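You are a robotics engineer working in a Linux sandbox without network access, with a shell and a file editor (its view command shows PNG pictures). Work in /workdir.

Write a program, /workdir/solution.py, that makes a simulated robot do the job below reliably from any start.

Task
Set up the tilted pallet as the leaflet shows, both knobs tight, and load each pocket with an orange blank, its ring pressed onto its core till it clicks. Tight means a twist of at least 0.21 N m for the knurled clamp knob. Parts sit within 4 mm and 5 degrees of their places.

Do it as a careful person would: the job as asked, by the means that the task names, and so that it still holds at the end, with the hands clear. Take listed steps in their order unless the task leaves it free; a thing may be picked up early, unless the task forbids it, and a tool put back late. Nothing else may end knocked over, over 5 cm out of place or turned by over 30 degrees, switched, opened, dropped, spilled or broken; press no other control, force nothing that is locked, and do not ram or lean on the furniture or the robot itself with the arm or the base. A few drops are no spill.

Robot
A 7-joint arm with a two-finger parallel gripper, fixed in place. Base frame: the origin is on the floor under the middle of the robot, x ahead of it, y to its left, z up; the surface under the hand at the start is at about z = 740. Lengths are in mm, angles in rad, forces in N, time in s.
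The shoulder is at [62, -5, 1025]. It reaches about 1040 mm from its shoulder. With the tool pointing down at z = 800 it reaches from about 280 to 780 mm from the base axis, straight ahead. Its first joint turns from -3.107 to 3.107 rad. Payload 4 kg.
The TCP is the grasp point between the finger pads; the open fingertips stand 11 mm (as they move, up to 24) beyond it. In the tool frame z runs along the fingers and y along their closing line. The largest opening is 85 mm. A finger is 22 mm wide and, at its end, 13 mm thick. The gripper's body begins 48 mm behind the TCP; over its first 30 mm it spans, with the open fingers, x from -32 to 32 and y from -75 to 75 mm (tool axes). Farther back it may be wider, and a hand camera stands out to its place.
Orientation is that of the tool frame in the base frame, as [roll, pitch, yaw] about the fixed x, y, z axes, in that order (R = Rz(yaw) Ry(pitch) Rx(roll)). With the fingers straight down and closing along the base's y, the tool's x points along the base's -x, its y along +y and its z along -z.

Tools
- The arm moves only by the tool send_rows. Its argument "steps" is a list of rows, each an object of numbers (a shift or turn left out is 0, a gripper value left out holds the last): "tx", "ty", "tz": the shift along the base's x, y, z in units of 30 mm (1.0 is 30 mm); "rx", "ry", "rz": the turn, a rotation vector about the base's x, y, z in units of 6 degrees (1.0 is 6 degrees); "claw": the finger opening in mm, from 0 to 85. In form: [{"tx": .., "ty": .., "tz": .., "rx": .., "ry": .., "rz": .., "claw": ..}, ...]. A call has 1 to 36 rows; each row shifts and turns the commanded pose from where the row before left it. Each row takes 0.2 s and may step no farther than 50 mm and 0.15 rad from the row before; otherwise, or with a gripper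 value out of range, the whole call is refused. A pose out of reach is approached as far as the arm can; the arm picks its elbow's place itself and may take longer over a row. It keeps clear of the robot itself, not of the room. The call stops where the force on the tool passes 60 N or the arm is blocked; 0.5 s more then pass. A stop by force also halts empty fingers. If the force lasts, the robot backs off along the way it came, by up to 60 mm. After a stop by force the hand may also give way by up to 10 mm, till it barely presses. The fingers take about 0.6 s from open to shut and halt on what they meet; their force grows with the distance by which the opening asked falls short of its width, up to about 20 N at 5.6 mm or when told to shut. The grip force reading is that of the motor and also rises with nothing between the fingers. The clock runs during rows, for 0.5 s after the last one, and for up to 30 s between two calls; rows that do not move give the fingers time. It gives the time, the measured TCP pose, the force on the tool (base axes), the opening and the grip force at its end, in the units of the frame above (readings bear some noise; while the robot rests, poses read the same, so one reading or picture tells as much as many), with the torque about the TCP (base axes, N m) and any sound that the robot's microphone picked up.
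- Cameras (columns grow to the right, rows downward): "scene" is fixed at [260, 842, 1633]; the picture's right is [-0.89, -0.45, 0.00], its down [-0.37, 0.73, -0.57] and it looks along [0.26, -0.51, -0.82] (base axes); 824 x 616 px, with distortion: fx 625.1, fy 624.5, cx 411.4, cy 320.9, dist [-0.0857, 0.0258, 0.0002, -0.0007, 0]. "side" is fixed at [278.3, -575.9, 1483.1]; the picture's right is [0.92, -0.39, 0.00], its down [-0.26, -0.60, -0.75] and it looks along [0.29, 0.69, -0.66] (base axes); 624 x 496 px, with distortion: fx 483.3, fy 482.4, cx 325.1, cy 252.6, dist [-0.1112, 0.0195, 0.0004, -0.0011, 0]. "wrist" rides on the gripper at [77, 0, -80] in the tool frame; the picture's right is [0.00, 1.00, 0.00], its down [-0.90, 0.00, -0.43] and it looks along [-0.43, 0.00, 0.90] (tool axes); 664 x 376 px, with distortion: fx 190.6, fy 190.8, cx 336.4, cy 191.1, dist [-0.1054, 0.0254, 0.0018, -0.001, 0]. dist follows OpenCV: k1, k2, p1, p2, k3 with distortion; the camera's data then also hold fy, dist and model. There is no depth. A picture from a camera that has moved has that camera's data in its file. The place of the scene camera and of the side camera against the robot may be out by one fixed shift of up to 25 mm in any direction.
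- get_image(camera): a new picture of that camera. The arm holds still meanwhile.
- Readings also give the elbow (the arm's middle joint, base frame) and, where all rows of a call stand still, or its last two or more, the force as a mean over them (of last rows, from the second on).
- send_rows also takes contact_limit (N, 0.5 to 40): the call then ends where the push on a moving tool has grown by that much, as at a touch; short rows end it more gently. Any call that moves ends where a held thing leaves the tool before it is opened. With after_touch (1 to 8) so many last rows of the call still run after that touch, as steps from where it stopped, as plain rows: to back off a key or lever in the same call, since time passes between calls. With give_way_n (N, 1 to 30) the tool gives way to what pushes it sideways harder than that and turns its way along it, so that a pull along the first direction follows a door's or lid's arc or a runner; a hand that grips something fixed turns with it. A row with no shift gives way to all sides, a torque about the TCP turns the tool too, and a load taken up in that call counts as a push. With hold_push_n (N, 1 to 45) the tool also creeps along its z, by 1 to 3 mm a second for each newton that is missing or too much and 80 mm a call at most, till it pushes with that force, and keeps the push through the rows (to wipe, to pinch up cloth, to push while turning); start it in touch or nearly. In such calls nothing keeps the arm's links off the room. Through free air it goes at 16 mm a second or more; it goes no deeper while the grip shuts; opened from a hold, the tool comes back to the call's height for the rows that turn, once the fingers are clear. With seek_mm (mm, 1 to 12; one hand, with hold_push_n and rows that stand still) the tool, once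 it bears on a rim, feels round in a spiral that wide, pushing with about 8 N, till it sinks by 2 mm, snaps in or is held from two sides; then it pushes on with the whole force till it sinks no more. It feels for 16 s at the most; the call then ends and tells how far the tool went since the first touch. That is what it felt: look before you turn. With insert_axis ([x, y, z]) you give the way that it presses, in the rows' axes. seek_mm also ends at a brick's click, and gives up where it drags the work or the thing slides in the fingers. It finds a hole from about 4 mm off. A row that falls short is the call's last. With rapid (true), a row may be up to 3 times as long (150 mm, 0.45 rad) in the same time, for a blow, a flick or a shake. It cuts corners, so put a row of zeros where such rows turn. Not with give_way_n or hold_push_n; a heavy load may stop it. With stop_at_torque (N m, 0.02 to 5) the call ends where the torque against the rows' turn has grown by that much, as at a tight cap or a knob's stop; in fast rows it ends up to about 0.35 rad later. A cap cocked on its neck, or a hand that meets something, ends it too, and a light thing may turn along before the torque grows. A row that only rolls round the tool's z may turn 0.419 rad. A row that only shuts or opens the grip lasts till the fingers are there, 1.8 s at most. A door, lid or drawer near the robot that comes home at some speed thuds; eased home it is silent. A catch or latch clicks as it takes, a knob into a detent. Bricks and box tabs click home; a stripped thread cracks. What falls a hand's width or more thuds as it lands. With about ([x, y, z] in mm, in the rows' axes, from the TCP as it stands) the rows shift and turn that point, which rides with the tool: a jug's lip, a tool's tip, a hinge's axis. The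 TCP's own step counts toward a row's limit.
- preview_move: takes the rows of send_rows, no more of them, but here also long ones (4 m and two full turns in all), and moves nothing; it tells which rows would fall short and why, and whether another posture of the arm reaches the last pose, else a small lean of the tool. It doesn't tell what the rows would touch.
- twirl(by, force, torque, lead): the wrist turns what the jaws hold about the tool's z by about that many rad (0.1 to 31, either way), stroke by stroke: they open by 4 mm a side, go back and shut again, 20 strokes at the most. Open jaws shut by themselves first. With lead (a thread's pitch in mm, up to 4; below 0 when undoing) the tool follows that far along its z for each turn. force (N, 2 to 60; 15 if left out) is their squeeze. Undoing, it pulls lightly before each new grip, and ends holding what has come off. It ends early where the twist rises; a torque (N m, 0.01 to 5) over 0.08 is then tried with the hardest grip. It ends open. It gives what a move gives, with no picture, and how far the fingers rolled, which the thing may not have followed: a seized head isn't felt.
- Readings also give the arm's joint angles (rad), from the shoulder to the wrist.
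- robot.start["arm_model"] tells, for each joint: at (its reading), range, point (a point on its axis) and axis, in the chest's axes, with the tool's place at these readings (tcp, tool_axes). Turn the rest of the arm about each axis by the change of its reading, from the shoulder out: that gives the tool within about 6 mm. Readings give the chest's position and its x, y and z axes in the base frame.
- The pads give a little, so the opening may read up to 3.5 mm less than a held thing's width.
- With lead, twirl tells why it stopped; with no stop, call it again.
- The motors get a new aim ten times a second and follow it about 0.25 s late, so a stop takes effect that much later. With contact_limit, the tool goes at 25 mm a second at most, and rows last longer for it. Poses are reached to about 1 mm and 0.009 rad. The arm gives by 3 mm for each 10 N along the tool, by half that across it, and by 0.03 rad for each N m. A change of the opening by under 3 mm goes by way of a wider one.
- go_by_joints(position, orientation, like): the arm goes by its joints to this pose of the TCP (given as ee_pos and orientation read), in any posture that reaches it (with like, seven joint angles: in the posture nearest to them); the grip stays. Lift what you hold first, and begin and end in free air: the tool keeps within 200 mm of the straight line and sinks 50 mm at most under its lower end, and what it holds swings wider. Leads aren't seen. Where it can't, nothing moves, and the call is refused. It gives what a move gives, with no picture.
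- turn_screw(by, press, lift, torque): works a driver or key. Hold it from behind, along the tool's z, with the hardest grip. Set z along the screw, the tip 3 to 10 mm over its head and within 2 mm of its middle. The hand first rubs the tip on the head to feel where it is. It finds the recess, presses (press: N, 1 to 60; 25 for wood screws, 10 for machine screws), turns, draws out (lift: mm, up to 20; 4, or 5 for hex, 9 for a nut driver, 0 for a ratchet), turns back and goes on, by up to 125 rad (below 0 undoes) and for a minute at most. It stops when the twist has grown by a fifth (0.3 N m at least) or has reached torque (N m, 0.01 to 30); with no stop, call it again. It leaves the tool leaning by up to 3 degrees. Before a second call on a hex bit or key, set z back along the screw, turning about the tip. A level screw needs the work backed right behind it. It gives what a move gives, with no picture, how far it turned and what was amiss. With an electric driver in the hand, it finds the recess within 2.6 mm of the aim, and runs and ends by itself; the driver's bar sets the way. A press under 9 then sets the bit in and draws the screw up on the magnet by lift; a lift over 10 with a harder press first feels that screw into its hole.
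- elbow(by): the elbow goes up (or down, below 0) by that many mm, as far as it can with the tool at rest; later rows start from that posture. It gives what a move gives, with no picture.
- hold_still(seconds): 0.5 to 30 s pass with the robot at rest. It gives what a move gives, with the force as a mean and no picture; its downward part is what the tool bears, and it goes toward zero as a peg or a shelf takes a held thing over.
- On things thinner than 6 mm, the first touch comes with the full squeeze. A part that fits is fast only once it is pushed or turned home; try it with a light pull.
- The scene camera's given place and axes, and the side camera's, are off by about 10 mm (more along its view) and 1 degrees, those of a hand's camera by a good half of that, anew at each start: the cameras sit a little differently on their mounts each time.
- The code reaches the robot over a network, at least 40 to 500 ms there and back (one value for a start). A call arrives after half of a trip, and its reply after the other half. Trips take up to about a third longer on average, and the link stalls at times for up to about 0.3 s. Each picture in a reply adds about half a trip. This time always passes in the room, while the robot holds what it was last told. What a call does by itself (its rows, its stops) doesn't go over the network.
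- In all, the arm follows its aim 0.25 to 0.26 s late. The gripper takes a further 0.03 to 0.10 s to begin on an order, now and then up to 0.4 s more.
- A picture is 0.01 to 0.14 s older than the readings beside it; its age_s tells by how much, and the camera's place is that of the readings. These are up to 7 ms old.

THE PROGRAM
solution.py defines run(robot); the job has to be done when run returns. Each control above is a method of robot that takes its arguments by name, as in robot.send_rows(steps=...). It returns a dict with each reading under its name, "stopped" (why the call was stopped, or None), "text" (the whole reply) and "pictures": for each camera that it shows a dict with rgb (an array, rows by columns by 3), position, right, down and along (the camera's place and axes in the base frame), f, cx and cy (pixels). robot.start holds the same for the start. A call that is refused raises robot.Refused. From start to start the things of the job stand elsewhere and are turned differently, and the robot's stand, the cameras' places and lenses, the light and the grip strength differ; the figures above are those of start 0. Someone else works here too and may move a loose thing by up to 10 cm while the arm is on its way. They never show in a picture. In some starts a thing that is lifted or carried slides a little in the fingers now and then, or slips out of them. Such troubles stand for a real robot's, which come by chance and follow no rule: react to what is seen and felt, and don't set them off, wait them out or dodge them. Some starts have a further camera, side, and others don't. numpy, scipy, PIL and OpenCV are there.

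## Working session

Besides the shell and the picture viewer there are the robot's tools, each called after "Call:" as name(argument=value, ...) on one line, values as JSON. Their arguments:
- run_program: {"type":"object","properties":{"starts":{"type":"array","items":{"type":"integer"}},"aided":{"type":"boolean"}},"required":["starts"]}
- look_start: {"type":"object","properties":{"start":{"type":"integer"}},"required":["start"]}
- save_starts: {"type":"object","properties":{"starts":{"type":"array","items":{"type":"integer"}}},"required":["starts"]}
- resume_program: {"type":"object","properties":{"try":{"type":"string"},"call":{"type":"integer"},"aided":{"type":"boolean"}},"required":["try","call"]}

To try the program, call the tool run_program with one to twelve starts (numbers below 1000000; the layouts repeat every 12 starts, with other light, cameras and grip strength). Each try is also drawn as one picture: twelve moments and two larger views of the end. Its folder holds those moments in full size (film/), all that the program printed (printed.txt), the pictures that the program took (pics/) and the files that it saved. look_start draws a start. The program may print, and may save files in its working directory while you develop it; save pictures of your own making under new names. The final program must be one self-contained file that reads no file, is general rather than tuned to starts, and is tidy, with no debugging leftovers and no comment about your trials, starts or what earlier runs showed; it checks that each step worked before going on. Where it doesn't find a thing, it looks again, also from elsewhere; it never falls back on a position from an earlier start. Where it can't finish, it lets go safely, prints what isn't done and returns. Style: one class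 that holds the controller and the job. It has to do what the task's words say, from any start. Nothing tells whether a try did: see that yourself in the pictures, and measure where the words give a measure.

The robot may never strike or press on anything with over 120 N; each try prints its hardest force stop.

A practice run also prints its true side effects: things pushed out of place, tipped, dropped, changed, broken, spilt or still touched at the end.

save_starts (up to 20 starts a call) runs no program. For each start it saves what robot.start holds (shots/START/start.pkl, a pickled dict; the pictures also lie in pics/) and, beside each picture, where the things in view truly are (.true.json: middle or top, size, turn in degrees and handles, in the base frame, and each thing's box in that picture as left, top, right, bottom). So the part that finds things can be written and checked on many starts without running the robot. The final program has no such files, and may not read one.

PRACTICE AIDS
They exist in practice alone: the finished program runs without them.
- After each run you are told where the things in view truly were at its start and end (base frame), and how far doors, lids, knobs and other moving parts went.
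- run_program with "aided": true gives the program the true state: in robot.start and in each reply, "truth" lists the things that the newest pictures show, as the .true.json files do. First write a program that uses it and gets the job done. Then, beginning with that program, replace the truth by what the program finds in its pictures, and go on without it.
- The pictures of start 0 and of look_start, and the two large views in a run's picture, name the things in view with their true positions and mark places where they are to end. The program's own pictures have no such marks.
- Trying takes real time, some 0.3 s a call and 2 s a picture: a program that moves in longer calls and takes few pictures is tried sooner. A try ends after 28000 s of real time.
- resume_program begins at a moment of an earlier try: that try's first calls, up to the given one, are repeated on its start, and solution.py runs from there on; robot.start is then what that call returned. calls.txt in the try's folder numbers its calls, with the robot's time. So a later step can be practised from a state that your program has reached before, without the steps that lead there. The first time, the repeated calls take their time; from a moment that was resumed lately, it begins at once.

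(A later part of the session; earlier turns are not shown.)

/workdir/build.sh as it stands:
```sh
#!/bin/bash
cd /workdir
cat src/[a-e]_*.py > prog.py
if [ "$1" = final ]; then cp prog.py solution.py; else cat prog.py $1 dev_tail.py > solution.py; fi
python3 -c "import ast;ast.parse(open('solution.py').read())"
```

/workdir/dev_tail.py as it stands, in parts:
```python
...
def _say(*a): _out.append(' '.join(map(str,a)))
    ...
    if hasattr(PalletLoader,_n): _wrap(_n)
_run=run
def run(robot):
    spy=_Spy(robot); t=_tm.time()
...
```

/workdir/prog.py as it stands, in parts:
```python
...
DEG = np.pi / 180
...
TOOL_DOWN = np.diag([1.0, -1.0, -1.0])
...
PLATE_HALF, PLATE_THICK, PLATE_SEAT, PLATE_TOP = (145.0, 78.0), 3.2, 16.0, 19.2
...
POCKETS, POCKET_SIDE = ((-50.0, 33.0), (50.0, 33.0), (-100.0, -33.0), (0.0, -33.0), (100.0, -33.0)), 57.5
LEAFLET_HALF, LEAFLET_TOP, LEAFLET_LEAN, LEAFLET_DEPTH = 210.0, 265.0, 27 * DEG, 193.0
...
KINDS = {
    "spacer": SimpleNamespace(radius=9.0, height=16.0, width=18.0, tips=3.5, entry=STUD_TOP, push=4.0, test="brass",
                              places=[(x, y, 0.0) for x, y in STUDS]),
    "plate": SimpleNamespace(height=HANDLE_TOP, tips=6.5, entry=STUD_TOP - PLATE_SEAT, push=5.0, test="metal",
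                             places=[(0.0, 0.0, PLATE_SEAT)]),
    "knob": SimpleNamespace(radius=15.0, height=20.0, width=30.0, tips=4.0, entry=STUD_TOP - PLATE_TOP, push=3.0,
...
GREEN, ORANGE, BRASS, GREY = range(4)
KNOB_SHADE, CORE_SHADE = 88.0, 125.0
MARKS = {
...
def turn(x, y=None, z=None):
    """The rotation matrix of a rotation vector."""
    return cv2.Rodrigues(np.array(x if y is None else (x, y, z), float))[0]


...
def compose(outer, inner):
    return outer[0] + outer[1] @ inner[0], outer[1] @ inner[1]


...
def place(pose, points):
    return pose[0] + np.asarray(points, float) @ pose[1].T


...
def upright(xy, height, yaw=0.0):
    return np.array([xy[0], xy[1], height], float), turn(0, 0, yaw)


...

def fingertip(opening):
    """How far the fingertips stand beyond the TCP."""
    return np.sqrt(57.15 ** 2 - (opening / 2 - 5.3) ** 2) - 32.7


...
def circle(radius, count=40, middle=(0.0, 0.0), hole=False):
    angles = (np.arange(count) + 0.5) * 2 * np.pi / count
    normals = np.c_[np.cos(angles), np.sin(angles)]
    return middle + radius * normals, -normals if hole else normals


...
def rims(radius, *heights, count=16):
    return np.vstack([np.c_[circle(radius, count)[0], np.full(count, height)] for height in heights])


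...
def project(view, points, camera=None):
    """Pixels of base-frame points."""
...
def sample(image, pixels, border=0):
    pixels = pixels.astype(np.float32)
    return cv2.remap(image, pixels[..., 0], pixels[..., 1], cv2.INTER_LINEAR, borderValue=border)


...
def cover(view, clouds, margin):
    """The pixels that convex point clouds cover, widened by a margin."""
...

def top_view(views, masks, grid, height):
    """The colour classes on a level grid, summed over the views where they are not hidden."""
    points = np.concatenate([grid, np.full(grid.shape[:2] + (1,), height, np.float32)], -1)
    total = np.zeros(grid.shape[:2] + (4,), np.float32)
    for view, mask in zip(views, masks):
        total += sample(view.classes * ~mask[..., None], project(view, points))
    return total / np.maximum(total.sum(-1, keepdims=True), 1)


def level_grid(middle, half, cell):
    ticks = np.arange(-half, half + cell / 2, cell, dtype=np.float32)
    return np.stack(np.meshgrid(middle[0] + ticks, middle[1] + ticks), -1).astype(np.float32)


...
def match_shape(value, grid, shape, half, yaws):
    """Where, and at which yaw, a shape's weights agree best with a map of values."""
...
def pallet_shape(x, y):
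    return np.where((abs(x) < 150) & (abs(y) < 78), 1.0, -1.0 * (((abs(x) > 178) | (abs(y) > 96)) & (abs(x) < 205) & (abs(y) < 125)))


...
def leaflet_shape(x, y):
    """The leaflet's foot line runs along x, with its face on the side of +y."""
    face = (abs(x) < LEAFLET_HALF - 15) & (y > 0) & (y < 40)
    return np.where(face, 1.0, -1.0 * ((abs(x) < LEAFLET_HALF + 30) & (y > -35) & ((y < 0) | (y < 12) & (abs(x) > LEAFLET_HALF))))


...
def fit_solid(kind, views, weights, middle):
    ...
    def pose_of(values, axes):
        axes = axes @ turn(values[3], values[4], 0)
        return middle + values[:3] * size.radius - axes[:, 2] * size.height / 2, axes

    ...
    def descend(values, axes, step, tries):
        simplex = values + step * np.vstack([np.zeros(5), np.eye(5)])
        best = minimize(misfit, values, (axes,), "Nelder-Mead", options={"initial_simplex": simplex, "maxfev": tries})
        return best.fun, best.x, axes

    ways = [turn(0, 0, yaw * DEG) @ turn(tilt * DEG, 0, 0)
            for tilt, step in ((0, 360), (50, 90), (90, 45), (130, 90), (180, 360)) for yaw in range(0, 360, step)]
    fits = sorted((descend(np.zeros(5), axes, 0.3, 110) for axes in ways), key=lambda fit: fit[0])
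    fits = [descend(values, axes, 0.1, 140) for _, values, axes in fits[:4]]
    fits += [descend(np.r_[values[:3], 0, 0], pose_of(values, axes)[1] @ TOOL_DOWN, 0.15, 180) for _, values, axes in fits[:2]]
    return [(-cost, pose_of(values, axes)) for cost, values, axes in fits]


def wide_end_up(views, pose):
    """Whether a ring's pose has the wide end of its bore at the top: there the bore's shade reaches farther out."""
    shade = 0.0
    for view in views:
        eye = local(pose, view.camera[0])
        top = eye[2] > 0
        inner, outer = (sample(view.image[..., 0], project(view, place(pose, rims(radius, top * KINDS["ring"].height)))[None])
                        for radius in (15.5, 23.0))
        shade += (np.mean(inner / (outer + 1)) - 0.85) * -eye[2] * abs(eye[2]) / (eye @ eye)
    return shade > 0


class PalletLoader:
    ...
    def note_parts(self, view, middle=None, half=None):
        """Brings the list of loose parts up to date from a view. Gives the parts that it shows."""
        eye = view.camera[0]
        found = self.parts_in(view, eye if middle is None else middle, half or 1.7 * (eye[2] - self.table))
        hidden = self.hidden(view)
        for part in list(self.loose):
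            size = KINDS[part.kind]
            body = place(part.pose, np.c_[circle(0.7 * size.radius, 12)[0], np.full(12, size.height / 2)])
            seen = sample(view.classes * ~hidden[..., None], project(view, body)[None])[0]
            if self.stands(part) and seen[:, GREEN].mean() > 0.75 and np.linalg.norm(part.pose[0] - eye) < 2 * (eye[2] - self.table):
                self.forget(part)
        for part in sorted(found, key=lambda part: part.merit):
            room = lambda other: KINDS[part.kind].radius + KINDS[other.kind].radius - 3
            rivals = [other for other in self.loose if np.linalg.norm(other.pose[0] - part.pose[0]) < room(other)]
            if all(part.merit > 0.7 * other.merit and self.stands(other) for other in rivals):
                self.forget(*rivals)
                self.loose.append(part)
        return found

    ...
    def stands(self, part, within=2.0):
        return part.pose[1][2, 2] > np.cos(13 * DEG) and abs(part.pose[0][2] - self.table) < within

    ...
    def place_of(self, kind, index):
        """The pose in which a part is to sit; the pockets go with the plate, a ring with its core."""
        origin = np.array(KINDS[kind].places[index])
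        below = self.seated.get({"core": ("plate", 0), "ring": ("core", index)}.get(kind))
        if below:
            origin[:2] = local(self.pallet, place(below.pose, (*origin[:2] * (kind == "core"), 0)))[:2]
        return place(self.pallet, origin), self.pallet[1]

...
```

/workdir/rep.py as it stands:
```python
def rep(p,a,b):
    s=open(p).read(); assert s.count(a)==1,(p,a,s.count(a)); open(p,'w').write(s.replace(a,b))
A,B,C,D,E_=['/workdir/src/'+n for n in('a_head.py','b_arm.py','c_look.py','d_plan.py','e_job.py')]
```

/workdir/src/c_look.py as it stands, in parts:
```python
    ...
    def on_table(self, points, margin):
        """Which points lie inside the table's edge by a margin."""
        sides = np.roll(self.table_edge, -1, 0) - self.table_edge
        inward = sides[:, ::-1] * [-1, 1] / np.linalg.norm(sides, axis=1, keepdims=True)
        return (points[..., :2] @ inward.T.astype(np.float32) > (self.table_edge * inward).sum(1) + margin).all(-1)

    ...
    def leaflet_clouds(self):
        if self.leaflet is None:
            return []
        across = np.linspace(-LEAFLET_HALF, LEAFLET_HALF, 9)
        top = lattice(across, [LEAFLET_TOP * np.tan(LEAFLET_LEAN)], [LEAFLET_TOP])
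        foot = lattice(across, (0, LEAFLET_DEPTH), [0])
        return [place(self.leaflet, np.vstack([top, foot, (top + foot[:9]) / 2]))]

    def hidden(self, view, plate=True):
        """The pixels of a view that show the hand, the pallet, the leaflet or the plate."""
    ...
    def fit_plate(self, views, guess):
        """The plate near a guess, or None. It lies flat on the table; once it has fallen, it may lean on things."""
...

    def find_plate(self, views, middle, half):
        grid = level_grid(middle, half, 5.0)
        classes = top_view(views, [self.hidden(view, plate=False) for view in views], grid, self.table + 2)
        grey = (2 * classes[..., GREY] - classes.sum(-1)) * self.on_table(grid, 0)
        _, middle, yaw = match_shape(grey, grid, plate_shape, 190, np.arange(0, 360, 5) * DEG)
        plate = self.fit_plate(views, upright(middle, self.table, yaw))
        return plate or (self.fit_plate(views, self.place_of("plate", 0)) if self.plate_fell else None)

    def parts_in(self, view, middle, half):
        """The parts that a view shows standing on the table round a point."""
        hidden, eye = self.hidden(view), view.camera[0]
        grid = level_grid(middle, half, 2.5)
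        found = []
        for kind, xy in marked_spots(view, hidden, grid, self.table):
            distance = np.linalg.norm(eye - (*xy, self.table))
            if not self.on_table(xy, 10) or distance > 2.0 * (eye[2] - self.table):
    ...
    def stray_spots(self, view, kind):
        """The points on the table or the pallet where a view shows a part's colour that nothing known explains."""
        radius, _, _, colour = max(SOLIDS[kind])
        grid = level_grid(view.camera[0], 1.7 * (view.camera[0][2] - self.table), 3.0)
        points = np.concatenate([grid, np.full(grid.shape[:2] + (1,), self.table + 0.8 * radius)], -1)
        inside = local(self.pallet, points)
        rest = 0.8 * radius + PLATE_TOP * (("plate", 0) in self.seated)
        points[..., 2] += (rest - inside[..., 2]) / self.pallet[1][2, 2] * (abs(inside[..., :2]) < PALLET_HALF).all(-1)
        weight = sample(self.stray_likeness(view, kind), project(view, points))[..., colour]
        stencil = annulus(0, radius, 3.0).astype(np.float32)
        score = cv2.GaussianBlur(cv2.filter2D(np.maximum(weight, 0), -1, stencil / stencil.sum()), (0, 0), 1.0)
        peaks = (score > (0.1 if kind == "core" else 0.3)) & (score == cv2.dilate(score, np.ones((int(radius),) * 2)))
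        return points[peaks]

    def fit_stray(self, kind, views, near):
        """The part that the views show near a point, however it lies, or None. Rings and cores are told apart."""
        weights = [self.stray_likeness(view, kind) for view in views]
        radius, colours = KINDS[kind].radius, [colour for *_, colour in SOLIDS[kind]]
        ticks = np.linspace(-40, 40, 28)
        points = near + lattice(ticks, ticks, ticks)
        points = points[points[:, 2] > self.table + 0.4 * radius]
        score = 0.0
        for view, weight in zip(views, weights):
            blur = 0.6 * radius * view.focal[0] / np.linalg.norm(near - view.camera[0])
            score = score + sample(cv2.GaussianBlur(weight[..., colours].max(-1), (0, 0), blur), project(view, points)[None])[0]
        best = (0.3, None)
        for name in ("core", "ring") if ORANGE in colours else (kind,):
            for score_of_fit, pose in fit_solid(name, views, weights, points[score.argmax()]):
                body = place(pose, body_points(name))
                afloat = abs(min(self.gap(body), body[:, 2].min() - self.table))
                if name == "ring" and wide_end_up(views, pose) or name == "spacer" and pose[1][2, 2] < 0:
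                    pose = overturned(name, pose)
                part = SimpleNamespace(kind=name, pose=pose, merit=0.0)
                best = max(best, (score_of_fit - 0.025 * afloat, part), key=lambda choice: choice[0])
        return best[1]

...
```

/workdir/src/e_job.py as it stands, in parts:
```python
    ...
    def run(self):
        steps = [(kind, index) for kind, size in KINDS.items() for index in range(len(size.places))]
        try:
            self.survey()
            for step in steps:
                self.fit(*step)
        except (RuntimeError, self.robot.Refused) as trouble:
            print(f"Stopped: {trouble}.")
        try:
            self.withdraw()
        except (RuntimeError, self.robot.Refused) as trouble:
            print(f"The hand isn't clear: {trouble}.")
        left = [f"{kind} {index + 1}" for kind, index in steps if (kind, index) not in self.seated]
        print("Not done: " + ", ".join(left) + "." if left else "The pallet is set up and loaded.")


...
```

```bash
cd /workdir && python3 - <<'E'
from rep import *
rep(C,'''    def find_plate(self, views, middle, half):
        grid = level_grid(middle, half, 5.0)
        classes = top_view(views, [self.hidden(view, plate=False) for view in views], grid, self.table + 2)
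        grey = (2 * classes[..., GREY] - classes.sum(-1)) * self.on_table(grid, 0)
        _, middle, yaw = match_shape(grey, grid, plate_shape, 190, np.arange(0, 360, 5) * DEG)
        plate = self.fit_plate(views, upright(middle, self.table, yaw))
        return plate or (self.fit_plate(views, self.place_of("plate", 0)) if self.plate_fell else None)
''','''    def find_plate(self, views, middle, half):
        """The plate as a grey shape on the table or, once it has fallen, as a bright one on the pallet; or None."""
        grid, yaws = level_grid(middle, half, 5.0), np.arange(0, 360, 5) * DEG
        classes = top_view(views, [self.hidden(view, plate=False) for view in views], grid, self.table + 2)
        grey = (2 * classes[..., GREY] - classes.sum(-1)) * self.on_table(grid, 0)
        _, middle, yaw = match_shape(grey, grid, plate_shape, 190, yaws)
        plate = self.fit_plate(views, upright(middle, self.table, yaw))
        if plate or not self.plate_fell:
            return plate
        view, grid = views[-1], level_grid((0, 0), 320, 4.0)
        bright = np.clip((view.image.min(-1) - PLATE_SHADE) / 40, -1, 1) * ~(view.hand | cover(view, self.leaflet_clouds(), 2))
        bright = sample(bright, project(view, place(self.pallet, at_height(grid, PLATE_SEAT))))
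        _, middle, yaw = match_shape(bright, grid, plate_shape, 190, yaws)
        return self.fit_plate(views, compose(self.pallet, upright(middle, PLATE_SEAT, yaw)))
''')
rep(A,'''KNOB_SHADE, CORE_SHADE = 88.0, 125.0''','''KNOB_SHADE, CORE_SHADE, PLATE_SHADE = 88.0, 125.0, 110.0''')
rep(A,'''    points = np.concatenate([grid, np.full(grid.shape[:2] + (1,), height, np.float32)], -1)
    total = np.zeros(grid.shape[:2] + (4,), np.float32)
''','''    points, total = at_height(grid, height), np.zeros(grid.shape[:2] + (4,), np.float32)
''')
rep(A,'''def top_view(views,''','''def at_height(points, height):
    """Points of a plane with a height added."""
    return np.concatenate([points, np.full(points.shape[:-1] + (1,), height, points.dtype)], -1)


def top_view(views,''')
rep(C,'''        points = np.concatenate([grid, np.full(grid.shape[:2] + (1,), self.table + 0.8 * radius)], -1)
''','''        points = at_height(grid, self.table + 0.8 * radius)
''')
E
grep -n "np.full" src/*.py
```

```text
src/a_head.py:186:    wrist = [np.c_[48 * np.cos(around), 48 * np.sin(around), np.full(10, z)] for z in (-140, -220, -310)]
src/a_head.py:267:    return np.vstack([np.c_[circle(radius, count)[0], np.full(count, height)] for height in heights])
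src/a_head.py:432:    return np.concatenate([points, np.full(points.shape[:-1] + (1,), height, points.dtype)], -1)
src/a_head.py:512:            points = np.vstack([np.c_[circle(radius)[0], np.full(40, height)] for radius in np.linspace(inner, outer, 8)])
src/c_look.py:204:            body = place(part.pose, np.c_[circle(0.7 * size.radius, 12)[0], np.full(12, size.height / 2)])
src/c_look.py:284:        hidden |= ~cover(view, [np.c_[table, np.full(len(table), self.table)]], 0)
src/c_look.py:286:            dark = [np.c_[circle(POCKET_SIDE * 0.7, 4)[0] @ turn(0, 0, np.pi / 4)[:2, :2] + middle, np.full(4, PLATE_THICK)]
```

```bash
cd /workdir && python3 - <<'E'
from rep import *
rep(A,'''def at_height(points, height):
    """Points of a plane with a height added."""
    return np.concatenate([points, np.full(points.shape[:-1] + (1,), height, points.dtype)], -1)


''','')
rep(A,'''def fingertip(opening):''','''def at_height(points, height):
    """Points of a plane with a height added."""
    return np.concatenate([points, np.full(points.shape[:-1] + (1,), height, points.dtype)], -1)


def fingertip(opening):''')
rep(A,"np.vstack([np.c_[circle(radius, count)[0], np.full(count, height)] for height in heights])","np.vstack([at_height(circle(radius, count)[0], height) for height in heights])")
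rep(A,"np.vstack([np.c_[circle(radius)[0], np.full(40, height)] for radius in np.linspace(inner, outer, 8)])","np.vstack([rims(radius, height, count=40) for radius in np.linspace(inner, outer, 8)])")
rep(C,"np.c_[circle(0.7 * size.radius, 12)[0], np.full(12, size.height / 2)]","rims(0.7 * size.radius, size.height / 2, count=12)")
rep(C,"[np.c_[table, np.full(len(table), self.table)]]","[at_height(table, self.table)]")
rep(C,"np.c_[circle(POCKET_SIDE * 0.7, 4)[0] @ turn(0, 0, np.pi / 4)[:2, :2] + middle, np.full(4, PLATE_THICK)]","at_height(circle(POCKET_SIDE * 0.7, 4)[0] @ turn(0, 0, np.pi / 4)[:2, :2] + middle, PLATE_THICK)")
rep(A,'''    return np.where((abs(x) < 150) & (abs(y) < 78), 1.0, -1.0 * (((abs(x) > 178) | (abs(y) > 96)) & (abs(x) < 205) & (abs(y) < 125)))
''','''    around = ((abs(x) > 178) | (abs(y) > 96)) & (abs(x) < 205) & (abs(y) < 125)
    return np.where((abs(x) < 150) & (abs(y) < 78), 1.0, -1.0 * around)
''')
rep(A,'''    return np.where(face, 1.0, -1.0 * ((abs(x) < LEAFLET_HALF + 30) & (y > -35) & ((y < 0) | (y < 12) & (abs(x) > LEAFLET_HALF))))
''','''    around = (abs(x) < LEAFLET_HALF + 30) & (y > -35) & ((y < 0) | (y < 12) & (abs(x) > LEAFLET_HALF))
    return np.where(face, 1.0, -1.0 * around)
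''')
rep(C,'''            if self.stands(part) and seen[:, GREEN].mean() > 0.75 and np.linalg.norm(part.pose[0] - eye) < 2 * (eye[2] - self.table):
''','''            close = np.linalg.norm(part.pose[0] - eye) < 2 * (eye[2] - self.table)
            if close and self.stands(part) and seen[:, GREEN].mean() > 0.75:
''')
E
./build.sh drop4.py; awk 'length>125{print FILENAME": "FNR": "length}' src/*.py; python3 -m pyflakes prog.py 2>&1 | head
```

```text
src/a_head.py: 567: 127
src/a_head.py: 577: 126
src/c_look.py: 170: 127
src/c_look.py: 317: 128
python3.13: No module named pyflakes
```

Call:
run_program(starts=[26,27,34], aided=true)

```text
start 26: the program ran to its end; ended at 187 s after 88 calls; force stops 0; side effects: none; picture: runs/020_start26/film.png
truly, at the start (base frame, mm): pocket plate middle [543.0, 538.0, 754.0], turned -5.0 degrees; brass spacer middle [358.0, 150.0, 748.0], turned 150.0 degrees; brass spacer middle [473.0, -31.0, 748.0], turned 54.0 degrees; orange cored blank middle [338.0, -135.0, 766.0], turned 100.0 degrees; orange cored blank middle [424.0, 81.0, 766.0], turned -50.0 degrees; orange cored blank middle [483.0, -274.0, 766.0], turned 89.0 degrees; orange cored blank middle [799.0, -46.0, 766.0], turned -100.0 degrees; orange cored blank middle [681.0, -95.0, 766.0], turned -50.0 degrees; knurled clamp knob middle [425.0, 360.0, 750.0], turned 45.0 degrees; knurled clamp knob middle [341.0, 236.0, 750.0], turned -59.0 degrees; orange blank ring middle [386.0, -252.0, 756.0], turned -22.0 degrees; orange blank ring middle [556.0, -74.0, 756.0], turned -108.0 degrees; orange blank ring middle [644.0, -191.0, 756.0], turned -178.0 degrees; orange blank ring middle [502.0, -177.0, 756.0], turned -169.0 degrees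; orange blank ring middle [702.0, -274.0, 756.0], turned 23.0 degrees
truly, at the end (base frame, mm): pocket plate middle [541.0, 199.0, 810.0], turned -90.0 degrees; brass spacer middle [579.0, 77.0, 799.0], turned 149.0 degrees; brass spacer middle [579.0, 322.0, 799.0], turned 85.0 degrees; orange cored blank middle [338.0, -135.0, 766.0], turned 100.0 degrees; orange cored blank middle [424.0, 81.0, 766.0], turned -50.0 degrees; orange cored blank middle [483.0, -274.0, 766.0], turned 89.0 degrees; orange cored blank middle [799.0, -46.0, 766.0], turned -100.0 degrees; orange cored blank middle [681.0, -95.0, 766.0], turned -50.0 degrees; knurled clamp knob middle [425.0, 360.0, 750.0], turned 45.0 degrees; knurled clamp knob middle [341.0, 236.0, 750.0], turned -59.0 degrees; orange blank ring middle [386.0, -252.0, 756.0], turned -22.0 degrees; orange blank ring middle [556.0, -74.0, 756.0], turned -108.0 degrees; orange blank ring middle [644.0, -191.0, 756.0], turned -178.0 degrees; orange blank ring middle [502.0, -177.0, 756.0], turned -169.0 degrees; orange blank ring middle [702.0, -274.0, 756.0], turned 23.0 degrees
calls 89 real 209 in calls 191 seated 3

start 27: the program ran to its end; ended at 164 s after 77 calls; force stops 0; side effects: none; picture: runs/020_start27/film.png
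truly, at the start (base frame, mm): pocket plate middle [139.0, 651.0, 754.0], turned -97.0 degrees; brass spacer middle [229.0, 481.0, 748.0], turned 119.0 degrees; brass spacer middle [332.0, 558.0, 748.0], turned -69.0 degrees; orange cored blank middle [453.0, 111.0, 766.0], turned 77.0 degrees; orange cored blank middle [655.0, 275.0, 766.0], turned 133.0 degrees; orange cored blank middle [635.0, 50.0, 766.0], turned -154.0 degrees; orange cored blank middle [659.0, 154.0, 766.0], turned 8.0 degrees; orange cored blank middle [711.0, 359.0, 766.0], turned 167.0 degrees; knurled clamp knob middle [329.0, 308.0, 750.0], turned -140.0 degrees; knurled clamp knob middle [431.0, 252.0, 750.0], turned 26.0 degrees; orange blank ring middle [533.0, 30.0, 756.0], turned -157.0 degrees; orange blank ring middle [544.0, 170.0, 756.0], turned 87.0 degrees; orange blank ring middle [512.0, 528.0, 756.0], turned -76.0 degrees; orange blank ring middle [771.0, 62.0, 756.0], turned 2.0 degrees; orange blank ring middle [770.0, 235.0, 756.0], turned -161.0 degrees
truly, at the end (base frame, mm): pocket plate middle [454.0, 383.0, 811.0], turned -45.0 degrees; brass spacer middle [393.0, 495.0, 799.0], turned 59.0 degrees; brass spacer middle [566.0, 323.0, 799.0], turned -144.0 degrees; orange cored blank middle [453.0, 111.0, 766.0], turned 77.0 degrees; orange cored blank middle [655.0, 275.0, 766.0], turned 133.0 degrees; orange cored blank middle [635.0, 50.0, 766.0], turned -154.0 degrees; orange cored blank middle [659.0, 154.0, 766.0], turned 8.0 degrees; orange cored blank middle [711.0, 359.0, 766.0], turned 167.0 degrees; knurled clamp knob middle [329.0, 308.0, 750.0], turned -140.0 degrees; knurled clamp knob middle [431.0, 251.0, 750.0], turned 26.0 degrees; orange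 blank ring middle [533.0, 30.0, 756.0], turned -157.0 degrees; orange blank ring middle [544.0, 170.0, 756.0], turned 87.0 degrees; orange blank ring middle [512.0, 528.0, 756.0], turned -76.0 degrees; orange blank ring middle [771.0, 62.0, 756.0], turned 2.0 degrees; orange blank ring middle [770.0, 235.0, 756.0], turned -161.0 degrees
calls 78 real 186 in calls 163 seated 3

start 34: the program ran to its end; ended at 189 s after 80 calls; force stops 0; side effects: none; picture: runs/020_start34/film.png
truly, at the start (base frame, mm): pocket plate middle [243.0, 742.0, 754.0], turned -58.0 degrees; brass spacer middle [230.0, 434.0, 748.0], turned 11.0 degrees; brass spacer middle [288.0, 332.0, 748.0], turned -15.0 degrees; orange cored blank middle [351.0, 302.0, 766.0], turned -67.0 degrees; orange cored blank middle [670.0, 76.0, 766.0], turned 20.0 degrees; orange cored blank middle [546.0, 67.0, 766.0], turned -100.0 degrees; orange cored blank middle [592.0, 153.0, 766.0], turned -163.0 degrees; orange cored blank middle [670.0, 326.0, 766.0], turned 67.0 degrees; knurled clamp knob middle [315.0, 224.0, 750.0], turned 164.0 degrees; knurled clamp knob middle [383.0, 196.0, 750.0], turned 53.0 degrees; orange blank ring middle [615.0, -26.0, 756.0], turned 42.0 degrees; orange blank ring middle [616.0, 423.0, 756.0], turned -67.0 degrees; orange blank ring middle [757.0, 258.0, 756.0], turned 46.0 degrees; orange blank ring middle [774.0, 42.0, 756.0], turned -118.0 degrees; orange blank ring middle [830.0, 122.0, 756.0], turned -179.0 degrees
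truly, at the end (base frame, mm): pocket plate middle [454.0, 383.0, 811.0], turned -45.0 degrees; brass spacer middle [393.0, 496.0, 799.0], turned -5.0 degrees; brass spacer middle [566.0, 323.0, 799.0], turned 14.0 degrees; orange cored blank middle [322.0, 273.0, 766.0], turned -69.0 degrees; orange cored blank middle [670.0, 76.0, 766.0], turned 20.0 degrees; orange cored blank middle [546.0, 67.0, 766.0], turned -100.0 degrees; orange cored blank middle [592.0, 153.0, 766.0], turned -163.0 degrees; orange cored blank middle [670.0, 326.0, 766.0], turned 67.0 degrees; knurled clamp knob middle [315.0, 224.0, 750.0], turned 164.0 degrees; knurled clamp knob middle [383.0, 196.0, 750.0], turned 53.0 degrees; orange blank ring middle [615.0, -26.0, 756.0], turned 42.0 degrees; orange blank ring middle [616.0, 423.0, 756.0], turned -67.0 degrees; orange blank ring middle [757.0, 258.0, 756.0], turned 46.0 degrees; orange blank ring middle [774.0, 42.0, 756.0], turned -118.0 degrees; orange blank ring middle [830.0, 122.0, 756.0], turned -179.0 degrees
calls 81 real 203 in calls 180 seated 3
```

```bash
cd /workdir && sed -i 's/except (RuntimeError, self.robot.Refused) as trouble:/except Exception as trouble:/' src/e_job.py && python3 - <<'E'
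from rep import *
rep(A,'''    fits += [descend(np.r_[values[:3], 0, 0], pose_of(values, axes)[1] @ TOOL_DOWN, 0.15, 180) for _, values, axes in fits[:2]]
''','''    fits += [descend(np.r_[values[:3], 0, 0], pose_of(values, axes)[1] @ TOOL_DOWN, 0.15, 180)
             for _, values, axes in fits[:2]]
''')
rep(A,'''        inner, outer = (sample(view.image[..., 0], project(view, place(pose, rims(radius, top * KINDS["ring"].height)))[None])
                        for radius in (15.5, 23.0))
''','''        circles = (place(pose, rims(radius, top * KINDS["ring"].height)) for radius in (15.5, 23.0))
        inner, outer = (sample(view.image[..., 0], project(view, points)[None]) for points in circles)
''')
rep(C,'''        bright = np.clip((view.image.min(-1) - PLATE_SHADE) / 40, -1, 1) * ~(view.hand | cover(view, self.leaflet_clouds(), 2))
        bright = sample(bright, project(view, place(self.pallet, at_height(grid, PLATE_SEAT))))
''','''        hidden = view.hand | cover(view, self.leaflet_clouds(), 2)
        bright = sample(np.clip((view.image.min(-1) - PLATE_SHADE) / 40, -1, 1) * ~hidden,
                        project(view, place(self.pallet, at_height(grid, PLATE_SEAT))))
''')
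rep(C,'''            score = score + sample(cv2.GaussianBlur(weight[..., colours].max(-1), (0, 0), blur), project(view, points)[None])[0]
''','''            blurred = cv2.GaussianBlur(weight[..., colours].max(-1), (0, 0), blur)
            score = score + sample(blurred, project(view, points)[None])[0]
''')
rep('dev_tail.py','''_run=run
''','''_run=run; _print=print
def print(*a):
    import sys
    if sys.exc_info()[0]: _say(_tb.format_exc())
    _print(*a)
''')
E
./build.sh; awk 'length>121{print FILENAME": "FNR": "length}' src/*.py; tail -25 src/e_job.py
```

```text
src/c_look.py: 32: 125
src/c_look.py: 129: 125
src/c_look.py: 144: 124
src/c_look.py: 265: 123
src/d_plan.py: 81: 125
src/d_plan.py: 83: 123
src/d_plan.py: 138: 123
    def withdraw(self):
        """Puts down whatever the hand still holds and takes the hand clear."""
        if self.holding():
            self.set_down()
        azimuth = self.bearing((self.pallet[0], TOOL_DOWN) if self.pallet else self.aim)[0]
        self.go(self.overview(azimuth, 480), claw=85)

    def run(self):
        steps = [(kind, index) for kind, size in KINDS.items() for index in range(len(size.places))]
        try:
            self.survey()
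            for step in steps:
                self.fit(*step)
        except Exception as trouble:
            print(f"Stopped: {trouble}.")
        try:
            self.withdraw()
        except Exception as trouble:
            print(f"The hand isn't clear: {trouble}.")
        left = [f"{kind} {index + 1}" for kind, index in steps if (kind, index) not in self.seated]
        print("Not done: " + ", ".join(left) + "." if left else "The pallet is set up and loaded.")


def run(robot):
    PalletLoader(robot).run()
```

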